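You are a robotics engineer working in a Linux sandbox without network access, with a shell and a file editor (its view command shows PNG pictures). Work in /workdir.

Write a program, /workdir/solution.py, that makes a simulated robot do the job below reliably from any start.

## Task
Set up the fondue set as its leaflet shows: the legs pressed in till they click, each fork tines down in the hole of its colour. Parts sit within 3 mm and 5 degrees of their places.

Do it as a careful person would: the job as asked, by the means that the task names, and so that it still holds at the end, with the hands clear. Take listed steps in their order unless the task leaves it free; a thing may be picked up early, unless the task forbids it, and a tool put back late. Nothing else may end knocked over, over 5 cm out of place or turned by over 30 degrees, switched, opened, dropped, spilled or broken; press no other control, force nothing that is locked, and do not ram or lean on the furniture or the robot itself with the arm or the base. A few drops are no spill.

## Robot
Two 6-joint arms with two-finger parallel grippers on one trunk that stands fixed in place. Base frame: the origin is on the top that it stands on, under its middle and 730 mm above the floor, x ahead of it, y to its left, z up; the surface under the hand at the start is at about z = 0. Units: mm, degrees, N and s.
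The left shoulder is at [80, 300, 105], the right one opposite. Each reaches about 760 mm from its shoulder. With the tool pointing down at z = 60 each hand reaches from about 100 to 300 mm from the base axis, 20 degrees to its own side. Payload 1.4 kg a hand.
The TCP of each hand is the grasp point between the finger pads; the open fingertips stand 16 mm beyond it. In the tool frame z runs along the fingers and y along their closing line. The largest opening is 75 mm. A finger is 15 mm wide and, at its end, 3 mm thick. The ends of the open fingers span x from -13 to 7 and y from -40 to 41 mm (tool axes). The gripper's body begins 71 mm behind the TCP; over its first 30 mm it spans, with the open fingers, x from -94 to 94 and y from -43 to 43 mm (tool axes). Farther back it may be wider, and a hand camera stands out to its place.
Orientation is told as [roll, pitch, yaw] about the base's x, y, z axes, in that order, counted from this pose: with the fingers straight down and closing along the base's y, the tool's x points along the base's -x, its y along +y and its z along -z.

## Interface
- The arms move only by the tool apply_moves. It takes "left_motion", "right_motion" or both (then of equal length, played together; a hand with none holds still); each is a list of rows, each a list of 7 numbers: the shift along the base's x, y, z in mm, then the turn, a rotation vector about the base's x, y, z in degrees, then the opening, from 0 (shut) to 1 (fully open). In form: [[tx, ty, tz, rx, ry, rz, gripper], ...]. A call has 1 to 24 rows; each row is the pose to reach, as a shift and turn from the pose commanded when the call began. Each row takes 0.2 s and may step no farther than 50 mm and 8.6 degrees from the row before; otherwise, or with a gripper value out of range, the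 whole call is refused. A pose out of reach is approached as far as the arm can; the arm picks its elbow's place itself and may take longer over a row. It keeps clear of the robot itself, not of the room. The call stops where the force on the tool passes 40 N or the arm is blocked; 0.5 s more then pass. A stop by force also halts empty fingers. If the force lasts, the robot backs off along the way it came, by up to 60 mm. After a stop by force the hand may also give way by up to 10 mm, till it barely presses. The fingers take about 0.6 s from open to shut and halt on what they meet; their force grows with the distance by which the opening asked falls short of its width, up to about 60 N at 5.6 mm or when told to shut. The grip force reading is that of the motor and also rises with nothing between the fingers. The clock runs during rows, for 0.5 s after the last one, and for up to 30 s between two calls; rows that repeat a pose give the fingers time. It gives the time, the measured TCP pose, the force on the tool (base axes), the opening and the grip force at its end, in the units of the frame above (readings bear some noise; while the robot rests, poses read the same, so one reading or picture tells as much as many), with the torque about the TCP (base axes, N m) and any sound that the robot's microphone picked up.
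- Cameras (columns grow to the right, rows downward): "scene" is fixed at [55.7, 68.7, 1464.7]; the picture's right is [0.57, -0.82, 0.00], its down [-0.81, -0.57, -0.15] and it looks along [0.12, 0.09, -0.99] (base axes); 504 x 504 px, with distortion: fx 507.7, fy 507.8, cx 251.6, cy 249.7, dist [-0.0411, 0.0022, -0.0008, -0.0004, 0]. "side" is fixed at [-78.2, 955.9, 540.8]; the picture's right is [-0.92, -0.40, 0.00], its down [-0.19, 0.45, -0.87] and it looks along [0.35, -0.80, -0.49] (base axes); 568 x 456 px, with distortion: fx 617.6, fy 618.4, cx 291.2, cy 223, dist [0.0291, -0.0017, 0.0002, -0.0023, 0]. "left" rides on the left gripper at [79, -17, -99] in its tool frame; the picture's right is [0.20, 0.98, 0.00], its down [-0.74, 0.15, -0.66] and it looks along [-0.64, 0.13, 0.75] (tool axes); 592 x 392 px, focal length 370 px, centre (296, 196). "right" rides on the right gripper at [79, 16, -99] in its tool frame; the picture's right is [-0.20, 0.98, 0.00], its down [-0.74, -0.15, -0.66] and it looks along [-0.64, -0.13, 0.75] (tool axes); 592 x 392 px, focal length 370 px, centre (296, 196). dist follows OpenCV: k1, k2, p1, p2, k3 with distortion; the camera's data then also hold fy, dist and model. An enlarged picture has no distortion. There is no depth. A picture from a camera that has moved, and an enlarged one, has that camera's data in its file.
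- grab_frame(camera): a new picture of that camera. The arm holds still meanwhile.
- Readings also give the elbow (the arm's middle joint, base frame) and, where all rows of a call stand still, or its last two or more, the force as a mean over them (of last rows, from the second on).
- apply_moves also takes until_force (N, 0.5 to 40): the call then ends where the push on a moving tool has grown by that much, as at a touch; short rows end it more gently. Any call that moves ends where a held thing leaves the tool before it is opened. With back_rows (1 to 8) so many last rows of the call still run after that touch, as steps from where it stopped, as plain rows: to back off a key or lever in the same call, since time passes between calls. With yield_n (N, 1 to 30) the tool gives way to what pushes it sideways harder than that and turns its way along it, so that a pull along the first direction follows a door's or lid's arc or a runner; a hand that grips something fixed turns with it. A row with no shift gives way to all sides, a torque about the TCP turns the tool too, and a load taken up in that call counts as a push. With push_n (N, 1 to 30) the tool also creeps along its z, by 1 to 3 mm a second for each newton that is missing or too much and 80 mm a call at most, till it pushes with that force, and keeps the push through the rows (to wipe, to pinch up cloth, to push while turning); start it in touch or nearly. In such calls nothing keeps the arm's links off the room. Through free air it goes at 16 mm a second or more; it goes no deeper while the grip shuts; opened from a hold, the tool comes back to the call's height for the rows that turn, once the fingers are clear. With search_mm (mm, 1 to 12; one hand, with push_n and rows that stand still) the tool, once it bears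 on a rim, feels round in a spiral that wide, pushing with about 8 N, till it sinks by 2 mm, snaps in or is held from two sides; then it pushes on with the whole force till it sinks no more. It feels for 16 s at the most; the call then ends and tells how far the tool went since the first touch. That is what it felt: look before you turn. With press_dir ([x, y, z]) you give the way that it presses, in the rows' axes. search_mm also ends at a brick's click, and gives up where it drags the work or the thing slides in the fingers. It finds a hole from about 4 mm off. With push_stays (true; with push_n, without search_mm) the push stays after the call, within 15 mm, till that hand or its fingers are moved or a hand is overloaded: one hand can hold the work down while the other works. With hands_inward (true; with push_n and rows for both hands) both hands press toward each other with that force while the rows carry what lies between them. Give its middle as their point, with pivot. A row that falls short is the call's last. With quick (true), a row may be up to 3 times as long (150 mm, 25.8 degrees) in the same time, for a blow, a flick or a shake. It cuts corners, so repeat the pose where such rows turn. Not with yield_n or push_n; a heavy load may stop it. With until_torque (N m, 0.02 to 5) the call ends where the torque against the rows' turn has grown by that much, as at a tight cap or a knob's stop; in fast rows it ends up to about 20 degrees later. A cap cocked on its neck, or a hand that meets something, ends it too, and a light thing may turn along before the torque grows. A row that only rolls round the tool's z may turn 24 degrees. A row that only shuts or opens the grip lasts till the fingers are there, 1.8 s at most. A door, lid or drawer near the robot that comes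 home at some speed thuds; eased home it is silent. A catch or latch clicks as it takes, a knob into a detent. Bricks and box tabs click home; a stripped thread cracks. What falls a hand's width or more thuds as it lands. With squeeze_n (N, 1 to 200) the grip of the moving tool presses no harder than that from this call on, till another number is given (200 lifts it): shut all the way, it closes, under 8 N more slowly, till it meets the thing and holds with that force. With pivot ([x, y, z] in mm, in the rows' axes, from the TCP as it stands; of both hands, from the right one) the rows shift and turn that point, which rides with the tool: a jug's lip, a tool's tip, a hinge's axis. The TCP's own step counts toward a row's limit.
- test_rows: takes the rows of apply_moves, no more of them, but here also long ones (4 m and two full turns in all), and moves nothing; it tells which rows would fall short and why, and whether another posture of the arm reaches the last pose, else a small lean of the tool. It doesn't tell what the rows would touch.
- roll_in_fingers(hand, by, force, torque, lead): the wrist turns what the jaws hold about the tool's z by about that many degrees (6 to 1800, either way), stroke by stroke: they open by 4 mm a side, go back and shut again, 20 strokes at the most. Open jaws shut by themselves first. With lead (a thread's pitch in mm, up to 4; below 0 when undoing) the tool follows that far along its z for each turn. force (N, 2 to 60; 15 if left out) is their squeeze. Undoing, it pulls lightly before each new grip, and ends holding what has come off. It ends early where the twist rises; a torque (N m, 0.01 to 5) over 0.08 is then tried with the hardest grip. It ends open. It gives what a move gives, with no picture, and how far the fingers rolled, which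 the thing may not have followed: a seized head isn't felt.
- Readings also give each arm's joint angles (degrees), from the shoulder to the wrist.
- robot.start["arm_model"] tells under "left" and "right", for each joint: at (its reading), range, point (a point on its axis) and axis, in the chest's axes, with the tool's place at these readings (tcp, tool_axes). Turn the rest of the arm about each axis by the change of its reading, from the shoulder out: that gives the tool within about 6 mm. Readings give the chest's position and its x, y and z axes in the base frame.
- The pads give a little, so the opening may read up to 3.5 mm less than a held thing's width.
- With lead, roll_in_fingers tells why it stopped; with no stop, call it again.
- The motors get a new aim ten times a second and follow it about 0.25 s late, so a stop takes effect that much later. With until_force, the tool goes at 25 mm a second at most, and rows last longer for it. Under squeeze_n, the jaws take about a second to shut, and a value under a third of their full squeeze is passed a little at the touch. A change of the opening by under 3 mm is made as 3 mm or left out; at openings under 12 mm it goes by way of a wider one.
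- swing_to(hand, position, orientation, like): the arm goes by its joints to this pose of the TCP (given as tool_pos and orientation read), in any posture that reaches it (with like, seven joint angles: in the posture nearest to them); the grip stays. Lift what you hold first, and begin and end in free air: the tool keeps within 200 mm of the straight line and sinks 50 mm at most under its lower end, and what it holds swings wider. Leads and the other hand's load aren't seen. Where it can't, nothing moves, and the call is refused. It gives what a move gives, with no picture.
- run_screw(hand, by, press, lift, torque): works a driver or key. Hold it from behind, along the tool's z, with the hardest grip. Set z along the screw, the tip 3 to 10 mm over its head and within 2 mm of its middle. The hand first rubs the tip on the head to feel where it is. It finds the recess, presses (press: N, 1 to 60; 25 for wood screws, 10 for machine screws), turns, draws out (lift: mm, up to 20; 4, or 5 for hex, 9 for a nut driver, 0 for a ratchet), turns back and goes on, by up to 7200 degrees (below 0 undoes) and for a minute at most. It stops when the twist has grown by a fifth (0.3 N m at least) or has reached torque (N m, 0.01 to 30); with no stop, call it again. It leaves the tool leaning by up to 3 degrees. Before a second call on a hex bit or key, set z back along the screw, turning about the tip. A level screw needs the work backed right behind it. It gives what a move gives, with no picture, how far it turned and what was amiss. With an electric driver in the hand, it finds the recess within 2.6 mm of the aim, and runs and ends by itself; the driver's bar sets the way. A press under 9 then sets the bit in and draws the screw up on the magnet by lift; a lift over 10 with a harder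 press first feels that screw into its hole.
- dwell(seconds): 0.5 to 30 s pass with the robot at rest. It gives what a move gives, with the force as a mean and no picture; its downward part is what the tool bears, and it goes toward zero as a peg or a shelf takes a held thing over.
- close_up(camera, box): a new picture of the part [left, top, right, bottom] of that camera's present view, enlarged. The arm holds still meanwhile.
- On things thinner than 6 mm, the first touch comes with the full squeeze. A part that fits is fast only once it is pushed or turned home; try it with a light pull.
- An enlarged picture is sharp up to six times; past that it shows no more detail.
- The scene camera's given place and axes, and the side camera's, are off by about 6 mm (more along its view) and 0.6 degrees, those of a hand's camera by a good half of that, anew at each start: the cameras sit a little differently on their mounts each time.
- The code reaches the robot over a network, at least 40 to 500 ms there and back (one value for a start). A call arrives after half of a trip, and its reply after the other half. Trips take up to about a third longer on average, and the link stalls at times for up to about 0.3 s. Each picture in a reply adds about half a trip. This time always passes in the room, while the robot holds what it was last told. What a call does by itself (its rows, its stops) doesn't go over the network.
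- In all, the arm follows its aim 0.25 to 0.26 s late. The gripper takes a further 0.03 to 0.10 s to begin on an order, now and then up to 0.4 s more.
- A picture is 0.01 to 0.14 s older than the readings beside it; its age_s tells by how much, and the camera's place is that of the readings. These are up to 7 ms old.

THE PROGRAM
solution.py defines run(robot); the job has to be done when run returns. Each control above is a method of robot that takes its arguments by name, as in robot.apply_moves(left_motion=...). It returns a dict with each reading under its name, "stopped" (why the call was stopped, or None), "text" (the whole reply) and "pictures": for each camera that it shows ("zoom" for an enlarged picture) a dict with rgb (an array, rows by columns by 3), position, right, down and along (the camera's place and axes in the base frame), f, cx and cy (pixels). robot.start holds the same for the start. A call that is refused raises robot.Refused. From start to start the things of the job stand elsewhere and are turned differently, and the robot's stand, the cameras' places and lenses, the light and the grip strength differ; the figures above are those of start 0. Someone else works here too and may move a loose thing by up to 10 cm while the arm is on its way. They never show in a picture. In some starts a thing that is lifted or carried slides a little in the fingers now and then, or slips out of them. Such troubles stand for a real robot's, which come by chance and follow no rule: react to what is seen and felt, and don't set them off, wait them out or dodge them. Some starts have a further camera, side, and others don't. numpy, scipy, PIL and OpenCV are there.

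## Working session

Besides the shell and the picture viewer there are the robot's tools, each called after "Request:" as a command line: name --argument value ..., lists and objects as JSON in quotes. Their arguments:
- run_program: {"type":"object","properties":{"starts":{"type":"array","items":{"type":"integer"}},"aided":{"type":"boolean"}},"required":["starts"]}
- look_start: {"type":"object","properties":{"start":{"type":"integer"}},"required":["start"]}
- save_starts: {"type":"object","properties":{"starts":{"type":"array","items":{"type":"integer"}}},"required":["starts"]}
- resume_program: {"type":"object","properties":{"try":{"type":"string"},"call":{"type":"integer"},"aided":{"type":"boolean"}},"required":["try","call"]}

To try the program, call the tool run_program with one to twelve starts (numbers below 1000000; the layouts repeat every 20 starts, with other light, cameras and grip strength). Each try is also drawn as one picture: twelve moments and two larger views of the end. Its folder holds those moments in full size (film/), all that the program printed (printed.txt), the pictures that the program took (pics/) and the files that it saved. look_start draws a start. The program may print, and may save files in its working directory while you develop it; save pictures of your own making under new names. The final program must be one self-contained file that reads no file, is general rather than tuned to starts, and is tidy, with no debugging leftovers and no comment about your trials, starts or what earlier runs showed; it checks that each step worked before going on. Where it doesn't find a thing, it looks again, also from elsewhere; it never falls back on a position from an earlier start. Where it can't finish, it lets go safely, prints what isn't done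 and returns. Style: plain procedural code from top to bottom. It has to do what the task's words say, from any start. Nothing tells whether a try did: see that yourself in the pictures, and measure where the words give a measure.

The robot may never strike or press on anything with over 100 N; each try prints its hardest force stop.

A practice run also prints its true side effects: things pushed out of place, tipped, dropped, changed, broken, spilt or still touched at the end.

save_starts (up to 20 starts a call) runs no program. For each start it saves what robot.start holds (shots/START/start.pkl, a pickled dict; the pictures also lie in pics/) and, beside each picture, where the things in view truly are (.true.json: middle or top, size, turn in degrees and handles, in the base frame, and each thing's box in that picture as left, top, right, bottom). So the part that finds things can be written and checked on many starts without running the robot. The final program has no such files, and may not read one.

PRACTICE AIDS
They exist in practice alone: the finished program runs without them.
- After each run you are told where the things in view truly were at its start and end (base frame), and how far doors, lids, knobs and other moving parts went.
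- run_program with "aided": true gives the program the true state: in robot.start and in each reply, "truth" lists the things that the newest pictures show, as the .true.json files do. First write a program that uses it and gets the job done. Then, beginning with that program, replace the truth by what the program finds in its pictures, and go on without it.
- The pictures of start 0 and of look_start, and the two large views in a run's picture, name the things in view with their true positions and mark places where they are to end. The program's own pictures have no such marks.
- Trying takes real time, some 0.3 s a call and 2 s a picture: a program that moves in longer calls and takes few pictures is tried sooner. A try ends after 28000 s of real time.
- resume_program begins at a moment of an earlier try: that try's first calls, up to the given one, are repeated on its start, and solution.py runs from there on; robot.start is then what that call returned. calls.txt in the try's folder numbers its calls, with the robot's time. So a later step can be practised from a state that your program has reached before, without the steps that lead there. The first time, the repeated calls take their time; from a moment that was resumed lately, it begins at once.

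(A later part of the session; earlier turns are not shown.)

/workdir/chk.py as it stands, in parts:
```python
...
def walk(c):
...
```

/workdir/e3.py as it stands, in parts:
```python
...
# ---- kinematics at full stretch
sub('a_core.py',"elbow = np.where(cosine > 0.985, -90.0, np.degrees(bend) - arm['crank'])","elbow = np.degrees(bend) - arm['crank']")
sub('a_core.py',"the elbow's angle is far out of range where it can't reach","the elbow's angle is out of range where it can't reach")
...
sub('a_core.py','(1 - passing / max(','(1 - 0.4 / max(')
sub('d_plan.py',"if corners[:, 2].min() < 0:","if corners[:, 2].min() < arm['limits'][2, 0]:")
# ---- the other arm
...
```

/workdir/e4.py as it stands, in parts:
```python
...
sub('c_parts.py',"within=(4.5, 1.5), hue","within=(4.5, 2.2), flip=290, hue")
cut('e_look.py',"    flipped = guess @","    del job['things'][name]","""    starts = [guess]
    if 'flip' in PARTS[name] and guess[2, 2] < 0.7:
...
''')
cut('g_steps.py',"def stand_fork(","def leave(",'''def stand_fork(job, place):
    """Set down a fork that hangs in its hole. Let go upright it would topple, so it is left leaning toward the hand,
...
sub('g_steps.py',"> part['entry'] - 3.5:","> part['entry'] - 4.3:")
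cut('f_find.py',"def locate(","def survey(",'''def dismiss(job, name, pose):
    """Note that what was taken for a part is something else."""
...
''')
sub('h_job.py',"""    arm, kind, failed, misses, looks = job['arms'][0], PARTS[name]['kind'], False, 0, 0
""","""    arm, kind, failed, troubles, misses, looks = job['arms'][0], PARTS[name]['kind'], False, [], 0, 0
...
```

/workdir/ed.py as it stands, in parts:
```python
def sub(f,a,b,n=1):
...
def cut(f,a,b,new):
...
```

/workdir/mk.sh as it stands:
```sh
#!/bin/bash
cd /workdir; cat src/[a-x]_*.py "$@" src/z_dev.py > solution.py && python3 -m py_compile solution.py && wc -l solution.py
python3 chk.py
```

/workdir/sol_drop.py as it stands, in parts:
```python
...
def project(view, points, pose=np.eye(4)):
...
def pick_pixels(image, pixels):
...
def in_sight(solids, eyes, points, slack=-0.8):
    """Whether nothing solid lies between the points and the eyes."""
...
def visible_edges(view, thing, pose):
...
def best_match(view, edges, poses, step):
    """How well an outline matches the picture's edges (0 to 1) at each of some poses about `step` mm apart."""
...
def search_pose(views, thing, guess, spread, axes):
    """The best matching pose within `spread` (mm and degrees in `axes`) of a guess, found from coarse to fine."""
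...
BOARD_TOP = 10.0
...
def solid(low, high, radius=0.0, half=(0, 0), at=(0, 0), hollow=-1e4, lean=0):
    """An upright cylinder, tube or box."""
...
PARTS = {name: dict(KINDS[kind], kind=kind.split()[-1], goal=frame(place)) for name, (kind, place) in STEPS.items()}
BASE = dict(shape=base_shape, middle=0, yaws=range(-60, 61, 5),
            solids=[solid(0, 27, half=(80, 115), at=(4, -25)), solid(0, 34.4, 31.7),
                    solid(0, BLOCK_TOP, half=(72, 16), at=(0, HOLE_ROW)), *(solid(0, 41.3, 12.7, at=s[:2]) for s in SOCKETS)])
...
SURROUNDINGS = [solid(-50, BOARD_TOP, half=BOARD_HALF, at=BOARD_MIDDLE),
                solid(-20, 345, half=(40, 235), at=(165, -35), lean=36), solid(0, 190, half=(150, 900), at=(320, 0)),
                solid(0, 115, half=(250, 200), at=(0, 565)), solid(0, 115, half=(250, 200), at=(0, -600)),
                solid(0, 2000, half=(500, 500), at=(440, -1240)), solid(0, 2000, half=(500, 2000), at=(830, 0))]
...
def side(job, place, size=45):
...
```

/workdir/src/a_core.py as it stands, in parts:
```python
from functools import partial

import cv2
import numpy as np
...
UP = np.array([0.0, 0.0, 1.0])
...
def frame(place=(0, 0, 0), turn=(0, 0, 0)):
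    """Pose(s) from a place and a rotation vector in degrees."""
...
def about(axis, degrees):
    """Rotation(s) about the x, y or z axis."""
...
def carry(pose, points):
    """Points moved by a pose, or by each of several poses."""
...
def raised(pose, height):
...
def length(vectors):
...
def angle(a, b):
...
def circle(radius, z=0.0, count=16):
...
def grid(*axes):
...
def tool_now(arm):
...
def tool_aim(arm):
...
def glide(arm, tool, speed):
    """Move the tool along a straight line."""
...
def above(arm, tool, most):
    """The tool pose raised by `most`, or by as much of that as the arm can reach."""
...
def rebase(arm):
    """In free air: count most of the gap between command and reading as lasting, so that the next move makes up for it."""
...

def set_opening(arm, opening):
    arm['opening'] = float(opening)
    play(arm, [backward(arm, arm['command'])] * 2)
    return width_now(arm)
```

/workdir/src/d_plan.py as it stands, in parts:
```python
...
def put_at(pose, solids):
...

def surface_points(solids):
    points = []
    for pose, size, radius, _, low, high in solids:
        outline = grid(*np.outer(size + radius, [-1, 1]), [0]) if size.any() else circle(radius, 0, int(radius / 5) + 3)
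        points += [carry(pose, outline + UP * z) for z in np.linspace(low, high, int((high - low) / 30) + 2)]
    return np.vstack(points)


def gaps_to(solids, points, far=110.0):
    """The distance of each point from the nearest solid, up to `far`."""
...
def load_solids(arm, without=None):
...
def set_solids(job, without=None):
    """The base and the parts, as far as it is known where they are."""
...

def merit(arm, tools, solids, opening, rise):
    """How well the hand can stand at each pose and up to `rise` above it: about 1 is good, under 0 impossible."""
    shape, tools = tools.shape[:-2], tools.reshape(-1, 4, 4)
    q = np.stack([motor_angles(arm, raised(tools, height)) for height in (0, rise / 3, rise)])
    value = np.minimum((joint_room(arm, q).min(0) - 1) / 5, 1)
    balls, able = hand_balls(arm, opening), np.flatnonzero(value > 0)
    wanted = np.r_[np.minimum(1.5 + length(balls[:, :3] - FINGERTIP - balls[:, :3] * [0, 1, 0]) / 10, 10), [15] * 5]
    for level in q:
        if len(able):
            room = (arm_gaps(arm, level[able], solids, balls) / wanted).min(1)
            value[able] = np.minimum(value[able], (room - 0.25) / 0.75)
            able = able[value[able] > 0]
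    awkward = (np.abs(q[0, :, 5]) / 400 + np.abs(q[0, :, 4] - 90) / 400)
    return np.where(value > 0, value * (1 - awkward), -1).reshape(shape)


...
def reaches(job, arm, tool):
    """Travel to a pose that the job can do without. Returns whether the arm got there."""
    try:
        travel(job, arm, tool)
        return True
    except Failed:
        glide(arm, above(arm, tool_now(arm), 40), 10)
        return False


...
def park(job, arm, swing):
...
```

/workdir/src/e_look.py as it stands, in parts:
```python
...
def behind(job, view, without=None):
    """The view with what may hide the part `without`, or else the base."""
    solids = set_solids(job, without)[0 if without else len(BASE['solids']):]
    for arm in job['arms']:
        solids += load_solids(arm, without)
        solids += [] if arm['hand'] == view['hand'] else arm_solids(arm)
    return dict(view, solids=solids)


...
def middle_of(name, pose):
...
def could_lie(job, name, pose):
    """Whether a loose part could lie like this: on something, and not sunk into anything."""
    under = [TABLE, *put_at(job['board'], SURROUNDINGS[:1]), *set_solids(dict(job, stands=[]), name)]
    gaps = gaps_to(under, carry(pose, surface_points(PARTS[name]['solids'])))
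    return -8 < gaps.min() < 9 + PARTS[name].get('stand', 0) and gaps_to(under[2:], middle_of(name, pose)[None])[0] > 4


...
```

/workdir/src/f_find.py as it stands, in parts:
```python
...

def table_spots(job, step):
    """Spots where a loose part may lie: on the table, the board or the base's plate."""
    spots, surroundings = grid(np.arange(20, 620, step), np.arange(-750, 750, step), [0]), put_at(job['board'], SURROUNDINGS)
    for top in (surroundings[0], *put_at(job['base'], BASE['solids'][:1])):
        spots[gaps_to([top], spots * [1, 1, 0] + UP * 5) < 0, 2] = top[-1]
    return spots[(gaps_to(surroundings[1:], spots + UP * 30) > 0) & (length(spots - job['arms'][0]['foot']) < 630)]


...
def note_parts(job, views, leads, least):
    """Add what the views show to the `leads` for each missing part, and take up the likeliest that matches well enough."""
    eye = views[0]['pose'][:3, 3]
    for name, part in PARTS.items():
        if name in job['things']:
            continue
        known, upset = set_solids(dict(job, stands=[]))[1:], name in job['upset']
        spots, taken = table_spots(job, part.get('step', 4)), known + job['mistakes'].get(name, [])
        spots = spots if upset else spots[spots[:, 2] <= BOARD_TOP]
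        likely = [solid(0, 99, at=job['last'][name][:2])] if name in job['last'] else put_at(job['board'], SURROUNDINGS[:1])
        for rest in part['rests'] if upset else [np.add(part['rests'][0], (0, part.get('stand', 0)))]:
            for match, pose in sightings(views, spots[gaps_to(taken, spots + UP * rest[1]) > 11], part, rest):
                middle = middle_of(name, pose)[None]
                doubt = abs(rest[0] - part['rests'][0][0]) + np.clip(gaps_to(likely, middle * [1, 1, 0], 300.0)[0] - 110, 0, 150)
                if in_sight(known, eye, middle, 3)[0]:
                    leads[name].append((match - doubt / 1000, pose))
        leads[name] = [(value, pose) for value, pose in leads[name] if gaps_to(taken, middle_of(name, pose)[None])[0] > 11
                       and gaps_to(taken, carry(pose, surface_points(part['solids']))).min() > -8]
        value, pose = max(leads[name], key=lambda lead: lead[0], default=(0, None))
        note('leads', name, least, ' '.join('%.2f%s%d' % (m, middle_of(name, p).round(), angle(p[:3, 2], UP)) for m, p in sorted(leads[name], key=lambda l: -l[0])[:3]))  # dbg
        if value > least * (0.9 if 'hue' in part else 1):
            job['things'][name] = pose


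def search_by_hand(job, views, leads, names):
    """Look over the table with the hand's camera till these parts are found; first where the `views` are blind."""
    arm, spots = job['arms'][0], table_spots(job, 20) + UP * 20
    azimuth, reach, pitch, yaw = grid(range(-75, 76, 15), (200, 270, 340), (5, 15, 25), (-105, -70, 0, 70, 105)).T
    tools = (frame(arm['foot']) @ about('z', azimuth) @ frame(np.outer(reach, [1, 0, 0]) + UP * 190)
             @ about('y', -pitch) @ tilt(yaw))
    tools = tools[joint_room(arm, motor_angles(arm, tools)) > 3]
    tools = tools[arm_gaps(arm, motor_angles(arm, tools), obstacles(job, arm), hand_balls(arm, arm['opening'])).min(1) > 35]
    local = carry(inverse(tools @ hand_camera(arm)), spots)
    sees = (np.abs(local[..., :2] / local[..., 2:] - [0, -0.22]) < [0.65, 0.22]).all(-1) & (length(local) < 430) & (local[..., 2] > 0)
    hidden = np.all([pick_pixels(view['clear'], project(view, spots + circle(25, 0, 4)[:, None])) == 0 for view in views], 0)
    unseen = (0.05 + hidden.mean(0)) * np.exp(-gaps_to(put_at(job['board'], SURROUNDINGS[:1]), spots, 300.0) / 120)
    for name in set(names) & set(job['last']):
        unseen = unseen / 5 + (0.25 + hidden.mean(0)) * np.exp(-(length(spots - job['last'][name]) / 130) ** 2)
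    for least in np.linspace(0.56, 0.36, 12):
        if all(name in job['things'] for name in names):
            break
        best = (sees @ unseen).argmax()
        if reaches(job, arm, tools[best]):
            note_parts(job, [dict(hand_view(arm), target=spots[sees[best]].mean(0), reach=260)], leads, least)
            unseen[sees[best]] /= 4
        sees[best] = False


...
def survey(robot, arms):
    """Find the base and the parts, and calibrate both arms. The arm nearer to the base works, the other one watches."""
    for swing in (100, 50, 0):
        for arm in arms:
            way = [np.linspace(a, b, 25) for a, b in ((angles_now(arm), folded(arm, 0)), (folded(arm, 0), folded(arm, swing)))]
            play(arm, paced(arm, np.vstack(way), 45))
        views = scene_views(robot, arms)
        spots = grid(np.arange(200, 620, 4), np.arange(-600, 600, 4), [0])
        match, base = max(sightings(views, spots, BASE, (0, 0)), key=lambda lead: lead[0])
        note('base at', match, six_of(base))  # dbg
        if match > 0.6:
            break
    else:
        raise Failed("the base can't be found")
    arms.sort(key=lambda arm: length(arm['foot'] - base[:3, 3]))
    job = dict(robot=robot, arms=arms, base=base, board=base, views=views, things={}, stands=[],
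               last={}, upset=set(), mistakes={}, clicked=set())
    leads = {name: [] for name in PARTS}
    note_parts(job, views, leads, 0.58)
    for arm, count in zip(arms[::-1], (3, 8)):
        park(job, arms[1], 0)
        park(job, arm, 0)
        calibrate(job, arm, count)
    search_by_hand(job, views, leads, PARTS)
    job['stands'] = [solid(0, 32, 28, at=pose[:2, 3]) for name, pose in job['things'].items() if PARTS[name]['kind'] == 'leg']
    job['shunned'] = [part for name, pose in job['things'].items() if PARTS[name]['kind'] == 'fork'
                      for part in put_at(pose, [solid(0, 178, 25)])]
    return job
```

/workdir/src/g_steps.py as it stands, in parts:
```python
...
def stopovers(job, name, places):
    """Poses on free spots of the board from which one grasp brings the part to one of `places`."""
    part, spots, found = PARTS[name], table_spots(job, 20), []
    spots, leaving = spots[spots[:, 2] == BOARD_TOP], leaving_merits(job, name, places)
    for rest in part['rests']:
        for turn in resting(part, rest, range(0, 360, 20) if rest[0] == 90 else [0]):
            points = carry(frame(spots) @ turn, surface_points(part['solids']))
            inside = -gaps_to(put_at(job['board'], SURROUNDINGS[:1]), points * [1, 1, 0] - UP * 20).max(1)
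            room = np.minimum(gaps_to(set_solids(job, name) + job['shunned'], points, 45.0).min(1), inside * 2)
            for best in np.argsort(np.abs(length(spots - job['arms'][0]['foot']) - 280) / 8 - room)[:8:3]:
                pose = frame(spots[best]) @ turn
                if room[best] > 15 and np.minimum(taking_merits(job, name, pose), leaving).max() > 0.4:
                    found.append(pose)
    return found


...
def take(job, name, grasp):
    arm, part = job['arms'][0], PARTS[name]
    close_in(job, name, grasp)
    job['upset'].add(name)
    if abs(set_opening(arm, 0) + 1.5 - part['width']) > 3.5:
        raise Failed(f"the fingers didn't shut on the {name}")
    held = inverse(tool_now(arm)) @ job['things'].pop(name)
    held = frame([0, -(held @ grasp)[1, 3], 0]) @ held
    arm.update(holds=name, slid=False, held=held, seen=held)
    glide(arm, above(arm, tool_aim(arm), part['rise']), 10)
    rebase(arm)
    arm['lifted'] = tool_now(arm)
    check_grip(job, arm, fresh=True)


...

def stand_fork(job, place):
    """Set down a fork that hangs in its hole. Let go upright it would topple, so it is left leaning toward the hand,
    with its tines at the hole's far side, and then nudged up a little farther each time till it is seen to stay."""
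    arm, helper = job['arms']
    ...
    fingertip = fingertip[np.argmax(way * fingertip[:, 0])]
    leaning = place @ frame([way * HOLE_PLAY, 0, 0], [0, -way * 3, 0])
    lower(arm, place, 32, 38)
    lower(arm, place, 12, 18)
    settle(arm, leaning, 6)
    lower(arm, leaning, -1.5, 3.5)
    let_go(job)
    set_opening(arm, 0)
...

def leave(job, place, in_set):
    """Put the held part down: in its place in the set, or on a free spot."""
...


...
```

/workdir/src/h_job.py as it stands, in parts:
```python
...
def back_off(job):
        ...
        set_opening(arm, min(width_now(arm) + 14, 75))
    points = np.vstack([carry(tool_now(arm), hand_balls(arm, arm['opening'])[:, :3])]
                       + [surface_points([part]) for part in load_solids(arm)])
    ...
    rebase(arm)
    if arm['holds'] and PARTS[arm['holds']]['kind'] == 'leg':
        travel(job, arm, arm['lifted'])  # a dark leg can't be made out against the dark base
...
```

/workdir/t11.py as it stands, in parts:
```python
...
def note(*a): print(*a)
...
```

```bash
cd /workdir && cat t11.py | head -50; ls -t t*.py | head -4; cat $(ls -t t*.py | head -1) | head -40; nproc
```

```text
# offline: repeat the scene searches of a run with the present finder. usage: t11.py run_start name [upset]
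from rl import *
import rl,time
def note(*a): print(*a)
rl.note=note
class Fake:
    def __init__(s,R,n):
        s.R,s.n=R,n; s.start=dict(R.log[0][1],pictures={c:R.pic(0,c) for c in R.log[0][1]['pictures']})
    def close_up(s,**k):
        s.n+=1; return {'pictures':{'zoom':s.R.pic(s.n-1)}}
def arms_at(R,n):
    f=Fake(R,n);arms=[describe_arm(f,h) for h in ('left','right')]
    r=[r for k,r in R.log[:n] if 'left_tool_pos' in r][-1]
    for a in arms: a.update(reply=r,reading=read_tool(r,a['hand']))
    return f,arms
def tile_groups(R):
    ids=[i for i,c in R.ids() if c=='scene'];return [i for i in ids if i-1 not in ids]
def survey_job(R):
    f,arms=arms_at(R,tile_groups(R)[0]);views=scene_views(f,arms)
    m,base=max(sightings(views,grid(np.arange(200,620,4),np.arange(-600,600,4),[0]),BASE,(0,0)),key=lambda l:l[0])
    job=dict(robot=f,arms=arms,base=base,board=base,views=views,things={},stands=[],last={},upset=set(),mistakes={},clicked=set())
    return job
if __name__=='__main__':
    R=Run(sys.argv[1]);name=sys.argv[2];job=survey_job(R);rl.note=lambda *a:0
    note_parts(job,job['views'],{n:[] for n in PARTS},0.58);rl.note=note
    for n in PARTS:
        if n==name: break
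        job['things'][n]=goal_of(job,n)
    for n in PARTS: job['things'].setdefault(n,frame([0,0,-500]))
    job['last'][name]=middle_of(name,job['things'].pop(name))
    if len(sys.argv)>3: job['upset'].add(name)
    print(job['last'],job['base'][:3,3])
    for g in tile_groups(R)[1:3]:
        f,arms=arms_at(R,g);views=[dict(v,earlier=e) for v,e in zip(scene_views(f,arms),job['views'])]
        t=time.time();note_parts(job,views,{n:[] for n in PARTS},0.5);job['things'].pop(name,0)
        tr=[t for k,r in R.log[g:g+10] for t in r.get('truth',[]) if name.split()[0] in t['name']]
        print(g,round(time.time()-t),{(tuple(t['centre']),t['tilt']) for t in tr})
t29.py
t27.py
t28.py
t24.py
import glob,re,numpy as np
np.set_printoptions(precision=1,suppress=True,linewidth=200)
tot=0
for d in sorted(glob.glob('runs/0[12]*_start*')):
    if int(d[5:8])<14: continue
    try: L=open(d+'/notes.txt').read().split('\n')
    except Exception: continue
    S=[];prev=None
    for l in L:
        if '] calibrate' in l:
            v=re.findall(r'\[([^\]]*)\]',l);q=np.array(v[1].split(),float);qual=float(l.split(']')[2].split()[0])
            if qual>0.7: S.append((v[0],q,None if prev is None else q-prev,np.array(v[2].split(),float)))
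            prev=q
        if '] fit [' in l:
            m=np.array(re.findall(r'\[([^\]]*)\]',l)[-1].split(),float);tot+=len(m)
            if m.max()>6: print(d[5:],m,*S[m.argmax()])
            S=[];prev=None
print(tot)
2
```

```bash
cd /workdir && python3 - <<'E'
from ed import *
cut('f_find.py', "def table_spots(", "def search_by_hand(", '''def tops(solids, points):
    """The height of the highest of some upright solids at each point, or the table's."""
    heights = np.zeros(len(points))
    for part in solids:
        top = round(part[0][2, 3] + part[-1], 3)
        heights = np.maximum(heights, top * (gaps_to([part], points * [1, 1, 0] + UP * (top - 1), 1.0) < 0))
    return heights


def table_spots(job, step):
    """Spots where a loose part may lie: on the table, the board or the base's plate."""
    spots, surroundings = grid(np.arange(20, 620, step), np.arange(-750, 750, step), [0]), put_at(job['board'], SURROUNDINGS)
    spots[:, 2] = tops([surroundings[0], *put_at(job['base'], BASE['solids'][:1])], spots)
    return spots[(gaps_to(surroundings[1:], spots + UP * 30) > 0) & (length(spots - job['arms'][0]['foot']) < 630)]


def leaning(thing, lean, yaws):
    """Poses of a thing that leans by so many degrees, with its middle at the origin."""
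    return about('z', np.array(yaws)) @ about('y', -lean) @ frame(-UP * thing['middle'])


def resting(thing, spots, lean, height):
    """A way in which a thing may lie: its poses about its middle, and the places for that middle."""
    return leaning(thing, lean, range(0, 360, 8) if lean == 90 else thing.get('yaws', [0])), spots + UP * height


def propped(job, name):
    """The ways in which a part that has fallen may lie on the set or lean against it: at each spot, as low as it can."""
    part, corner = PARTS[name], job['base'][:3, 3] - [200, 250, 0]
    solids = put_at(job['board'], SURROUNDINGS[:1]) + set_solids(job, name)
    ground = tops(solids, grid(range(400), range(450), [0]) + corner).reshape(400, 450).T
    spots, points = grid(range(70, 340, 4), range(60, 390, 4), [0]), surface_points(part['solids'], 12)
    turns = frame(turn=np.vstack([circle(lean, 0, lean // 3 + 1) for lean in range(0, 50, 12)]))
    shapes = carry(turns @ frame(-UP * part['middle']), points)
    heights = np.array([(pick_pixels(ground, spots[:, None] + shape) - shape[:, 2]).max(1) for shape in shapes])
    low = (heights < heights.min(0) + 3) & (heights.min(0) > BOARD_TOP + part['middle'] + 1)
    return [(turn @ leaning(part, 0, part.get('yaws', [0])), (spots + corner + np.outer(height, UP))[lowest])
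            for turn, height, lowest in zip(turns, heights, low)]


def likely_spots(view, spots, thing):
    """The spots at which the view could show the thing's middle, in groups that are seen from about the same side."""
    spots = spots[np.abs(spots - view['target'])[:, :2].max(1) <= view['reach']]
    pixels = project(view, spots)
    likely = pick_pixels(view['clear'], pixels) > 0
    if 'hue' in thing:
        hues = np.clip(128 + 100 * np.log(view['rgb'] + 25) @ thing['hue'], 0, 255).astype(np.uint8)
        likely &= pick_pixels(cv2.subtract(hues, cv2.medianBlur(hues, 51)), pixels) > 20
    groups = np.rint((spots[likely] - view['target']) / view['pose'][2, 3] * 3)[:, :2] @ [1, 100]
    return [spots[likely][groups == group] for group in np.unique(groups)]


def sightings(views, thing, ways, play=(0, 0, 0)):
    """The best few places at which the views show something like a thing that lies in one of these ways, give or take
    some `play` in height and lean: the match and pose of each."""
    found, middles, best, step = [], [], [], thing.get('step', 4)
    for view, (turns, spots) in product(views, ways):
        for near, turn in product(likely_spots(view, spots, thing), turns):
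            poses, edges = frame(near) @ turn, visible_edges(view, thing, frame(near.mean(0)) @ turn)
            poses = poses[np.argsort(-best_match(view, edges[::len(edges) // 14 + 1], poses, step))[:100]]
            found += zip(best_match(view, edges, poses, step), poses, [view] * len(poses))
    for _, pose, view in sorted(found, key=lambda entry: -entry[0]):
        middle = carry(pose, [UP * thing['middle']])[0]
        if all(length(middle - other) > 15 for other in middles):
            middles.append(middle)
            best.append(search_pose([view], thing, pose, [8, 8, *play, 8], frame(middle))[::-1])
        if len(best) == 12:
            break
    return best


def leads_to(job, views, name):
    """Where the views show something like a missing part, each with a value: its match, less for what is unlikely."""
    part, upset, known = PARTS[name], name in job['upset'], set_solids(dict(job, stands=[]))[1:]
    spots, found = table_spots(job, part.get('step', 4)), []
    spots = spots if upset else spots[spots[:, 2] <= BOARD_TOP]
    for lean, height in part['rests'] if upset else [np.add(part['rests'][0], (0, part.get('stand', 0)))]:
        free = spots[gaps_to(known + job['mistakes'].get(name, []), spots + UP * height) > 11]
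        found += [(match - abs(lean - part['rests'][0][0]) / 1000, pose)
                  for match, pose in sightings(views, part, [resting(part, free, lean, height)])
                  if in_sight(known, views[0]['pose'][:3, 3], middle_of(name, pose)[None], 3)[0]]
    if upset and name in ('cup', 'tin', 'lid', 'ring'):
        found += [(match - 0.03, pose) for match, pose in sightings(views, part, propped(job, name), (4, 8, 8))]
    likely = [solid(0, 99, at=job['last'][name][:2])] if name in job['last'] else put_at(job['board'], SURROUNDINGS[:1])
    return [(match - np.clip(gaps_to(likely, middle_of(name, pose)[None] * [1, 1, 0], 300.0)[0] - 110, 0, 150) / 1000, pose)
            for match, pose in found]


def has_room(job, name, pose):
    """Whether a part at this pose is clear of those that are known, and of what it has been mistaken for."""
    known, mistakes, middle = set_solids(dict(job, stands=[]))[1:], job['mistakes'].get(name, []), middle_of(name, pose)[None]
    return (gaps_to(known, middle)[0] > (0 if name in job['upset'] else 11) and gaps_to(mistakes, middle)[0] > 11
            and gaps_to(known + mistakes, carry(pose, surface_points(PARTS[name]['solids']))).min() > -8)


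def note_parts(job, views, leads, least):
    """Add what the views show to the `leads` for each missing part, and take up the likeliest that matches well enough."""
    for name, part in PARTS.items():
        if name in job['things']:
            continue
        leads[name] = [lead for lead in leads[name] + leads_to(job, views, name) if has_room(job, name, lead[1])]
        value, pose = max(leads[name], key=lambda lead: lead[0], default=(0, None))
        note('leads', name, least, ' '.join('%.2f%s%d' % (m, middle_of(name, p).round(), angle(p[:3, 2], UP)) for m, p in sorted(leads[name], key=lambda l: -l[0])[:3]))  # dbg
        if value > least * (0.9 if 'hue' in part else 1):
            job['things'][name] = pose


''')
sub('a_core.py', "from functools import partial\n", "from functools import partial\nfrom itertools import product\n")
sub('f_find.py', "max(sightings(views, spots, BASE, (0, 0)), key", "max(sightings(views, BASE, [resting(BASE, spots, 0, 0)]), key")
sub('g_steps.py', """    for rest in part['rests']:
        for turn in resting(part, rest, range(0, 360, 20) if rest[0] == 90 else [0]):
""", """    for lean, height in part['rests']:
        for turn in raised(leaning(part, lean, range(0, 360, 20) if lean == 90 else [0]), height):
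""")
sub('d_plan.py', "def surface_points(solids):", "def surface_points(solids, spacing=30):")
sub('d_plan.py', "circle(radius, 0, int(radius / 5) + 3)", "circle(radius, 0, int(6 * radius / spacing) + 3)")
# the fork's local name would hide the new function
s=open('src/g_steps.py').read(); i=s.index('def stand_fork'); j=s.index('def leave(')
body=s[i:j].replace('leaning = ','aslant = ').replace(', leaning',', aslant')
open('src/g_steps.py','w').write(s[:i]+body+s[j:])
E
sed -i "s/sightings(views,grid(np.arange(200,620,4),np.arange(-600,600,4),\[0\]),BASE,(0,0))/sightings(views,BASE,[resting(BASE,grid(np.arange(200,620,4),np.arange(-600,600,4),[0]),0,0)])/" t11.py
sed -i "s/def sightings(views, thing, ways, play=/def sightings(views, thing, ways, slack=/; s/some \`play\` in height/some \`slack\` in height/; s/\[8, 8, \*play, 8\]/[8, 8, *slack, 8]/" src/f_find.py
grep -n "leaning\|aslant" src/g_steps.py | cut -c1-120; ./mk.sh; (python3 t11.py 24_117 lid u; python3 t11.py 24_114 ring u) > /tmp/a.txt 2>&1 & (python3 t11.py 24_104 ring u; python3 t11.py 22_111 cup u) > /tmp/b.txt 2>&1; wait; cat /tmp/a.txt /tmp/b.txt | cut -c1-200
```

```text
43:        for turn in raised(leaning(part, lean, range(0, 360, 20) if lean == 90 else [0]), height):
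178:    """Set down a fork that hangs in its hole. Let go upright it would topple, so it is left leaning toward the hand
185:    aslant = place @ frame([way * HOLE_PLAY, 0, 0], [0, -way * 3, 0])
188:    settle(arm, aslant, 6)
189:    lower(arm, aslant, -1.5, 3.5)
194:    tools, shown = set_viewpoints(job, helper, name, aslant)
202:        pose = part_in(job, [anchored(job, view, 2) or view], name, aslant, [3, 2, 3, 1.5, 6, 3], aslant)
1736 solution.py
unused: []
{'lid': array([151.22,  79.1 ,  15.  ])} [428.37 285.31   0.  ]
leads lid 0.5 0.68[408. 230.  47.]8 0.07[405. 223.  55.]32 0.04[418. 287.  68.]32
128 7 {((410.0, 210.0, 47.0), 7)}
leads lid 0.5 0.66[405. 230.  52.]6 0.05[254.  62.  25.]0 0.05[415. 223.  53.]32
170 7 {((410.0, 210.0, 47.0), 7)}
{'ring': array([484.16, -57.33,  22.  ])} [433.42 213.04   0.  ]
leads ring 0.5 0.64[418. 180.  60.]24 0.61[414. 179.  70.]25 0.52[424. 183.  43.]11
235 8 {((414.0, 185.0, 59.0), 25)}
leads ring 0.5 0.63[419. 181.  58.]24 0.61[414. 179.  71.]26 0.52[424. 183.  44.]11
281 7 {((414.0, 185.0, 59.0), 25)}
{'ring': array([430.75,  36.27,  22.  ])} [386.32 309.83   0.  ]
leads ring 0.5 0.31[431.  36.  22.]0 0.19[419.  36.  22.]0 0.17[420.  30.  22.]0
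126 7 {((425.0, 45.0, 16.0), 0)}
leads ring 0.5 0.61[444. 124.  53.]41 0.48[436. 130.  61.]58 0.39[445. 128.  54.]48
264 7 {((437.0, 136.0, 50.0), 42)}
{'cup': array([299.94, -34.63,  28.  ])} [ 433.81 -135.29    0.  ]
leads cup 0.5 0.51[333. -58.  28.]0 0.48[332. -58.  28.]0 0.37[332. -58.  33.]19
76 14 {((335.0, -60.0, 34.0), 28)}
leads cup 0.5 0.57[337. -60.  41.]28 0.50[333. -58.  28.]0 0.48[332. -58.  28.]0
95 13 {((335.0, -60.0, 34.0), 28)}
```

```bash
cd /workdir && python3 - <<'E'
from ed import *
sub('a_core.py', "def set_opening(arm, opening):", '''def rise(arm):
    """Lift the hand straight up, clear of what it may touch."""
    glide(arm, above(arm, tool_now(arm), np.clip(270 - tool_now(arm)[2, 3], 0, 55)), 10)
    rebase(arm)


def set_opening(arm, opening):''')
sub('d_plan.py', "        glide(arm, above(arm, tool_now(arm), 40), 10)\n", "        rise(arm)\n")
sub('d_plan.py', "def merit(arm, tools, solids, opening, rise):", "def merit(arm, tools, solids, opening, headroom):")
sub('d_plan.py', "up to `rise` above it", "up to `headroom` above it")
sub('d_plan.py', "(0, rise / 3, rise)", "(0, headroom / 3, headroom)")
cut('h_job.py', "    points = np.vstack([carry(tool_now(arm), hand_balls", "    if arm['holds'] and PARTS[arm['holds']]['kind'] == 'leg':", "    rise(arm)\n")
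sub('f_find.py', """    for arm in job['arms']:
        park(wary, arm, 100)
""", """    rise(job['arms'][0])
    for arm in job['arms']:
        park(wary, arm, 100)
""")
sub('e_look.py', "middle_of(name, pose)[None])[0] > 4", "middle_of(name, pose)[None])[0] > 1")
sub('g_steps.py', """    glide(arm, above(arm, tool_aim(arm), part['rise']), 10)
    rebase(arm)
    arm['lifted']""", """    points = surface_points(load_solids(arm))
    beneath = tops(set_solids(job), grid(*np.linspace(points.min(0), points.max(0), 20).T[:2], [0])).max()
    glide(arm, above(arm, tool_aim(arm), max(part['rise'], beneath + 20 - points[:, 2].min())), 10)
    rebase(arm)
    arm['lifted']""")
E
./mk.sh && (cat drop_hook.txt; echo "SEED = 1") >> solution.py; python3 - <<'E'
import re
s=open('/workdir/solution.py').read()
import ast
t=ast.parse(s); top={n.name for n in t.body if isinstance(n,ast.FunctionDef)}
for f in t.body:
    if isinstance(f,ast.FunctionDef):
        loc={n.id for n in ast.walk(f) if isinstance(n,ast.Name) and isinstance(n.ctx,ast.Store)}|{a.arg for a in f.args.args}
        if loc&top: print(f.name,loc&top)
E
```

```text
1741 solution.py
unused: []
solid {'half'}
fork_shape {'side'}
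gaps_to {'side'}
```

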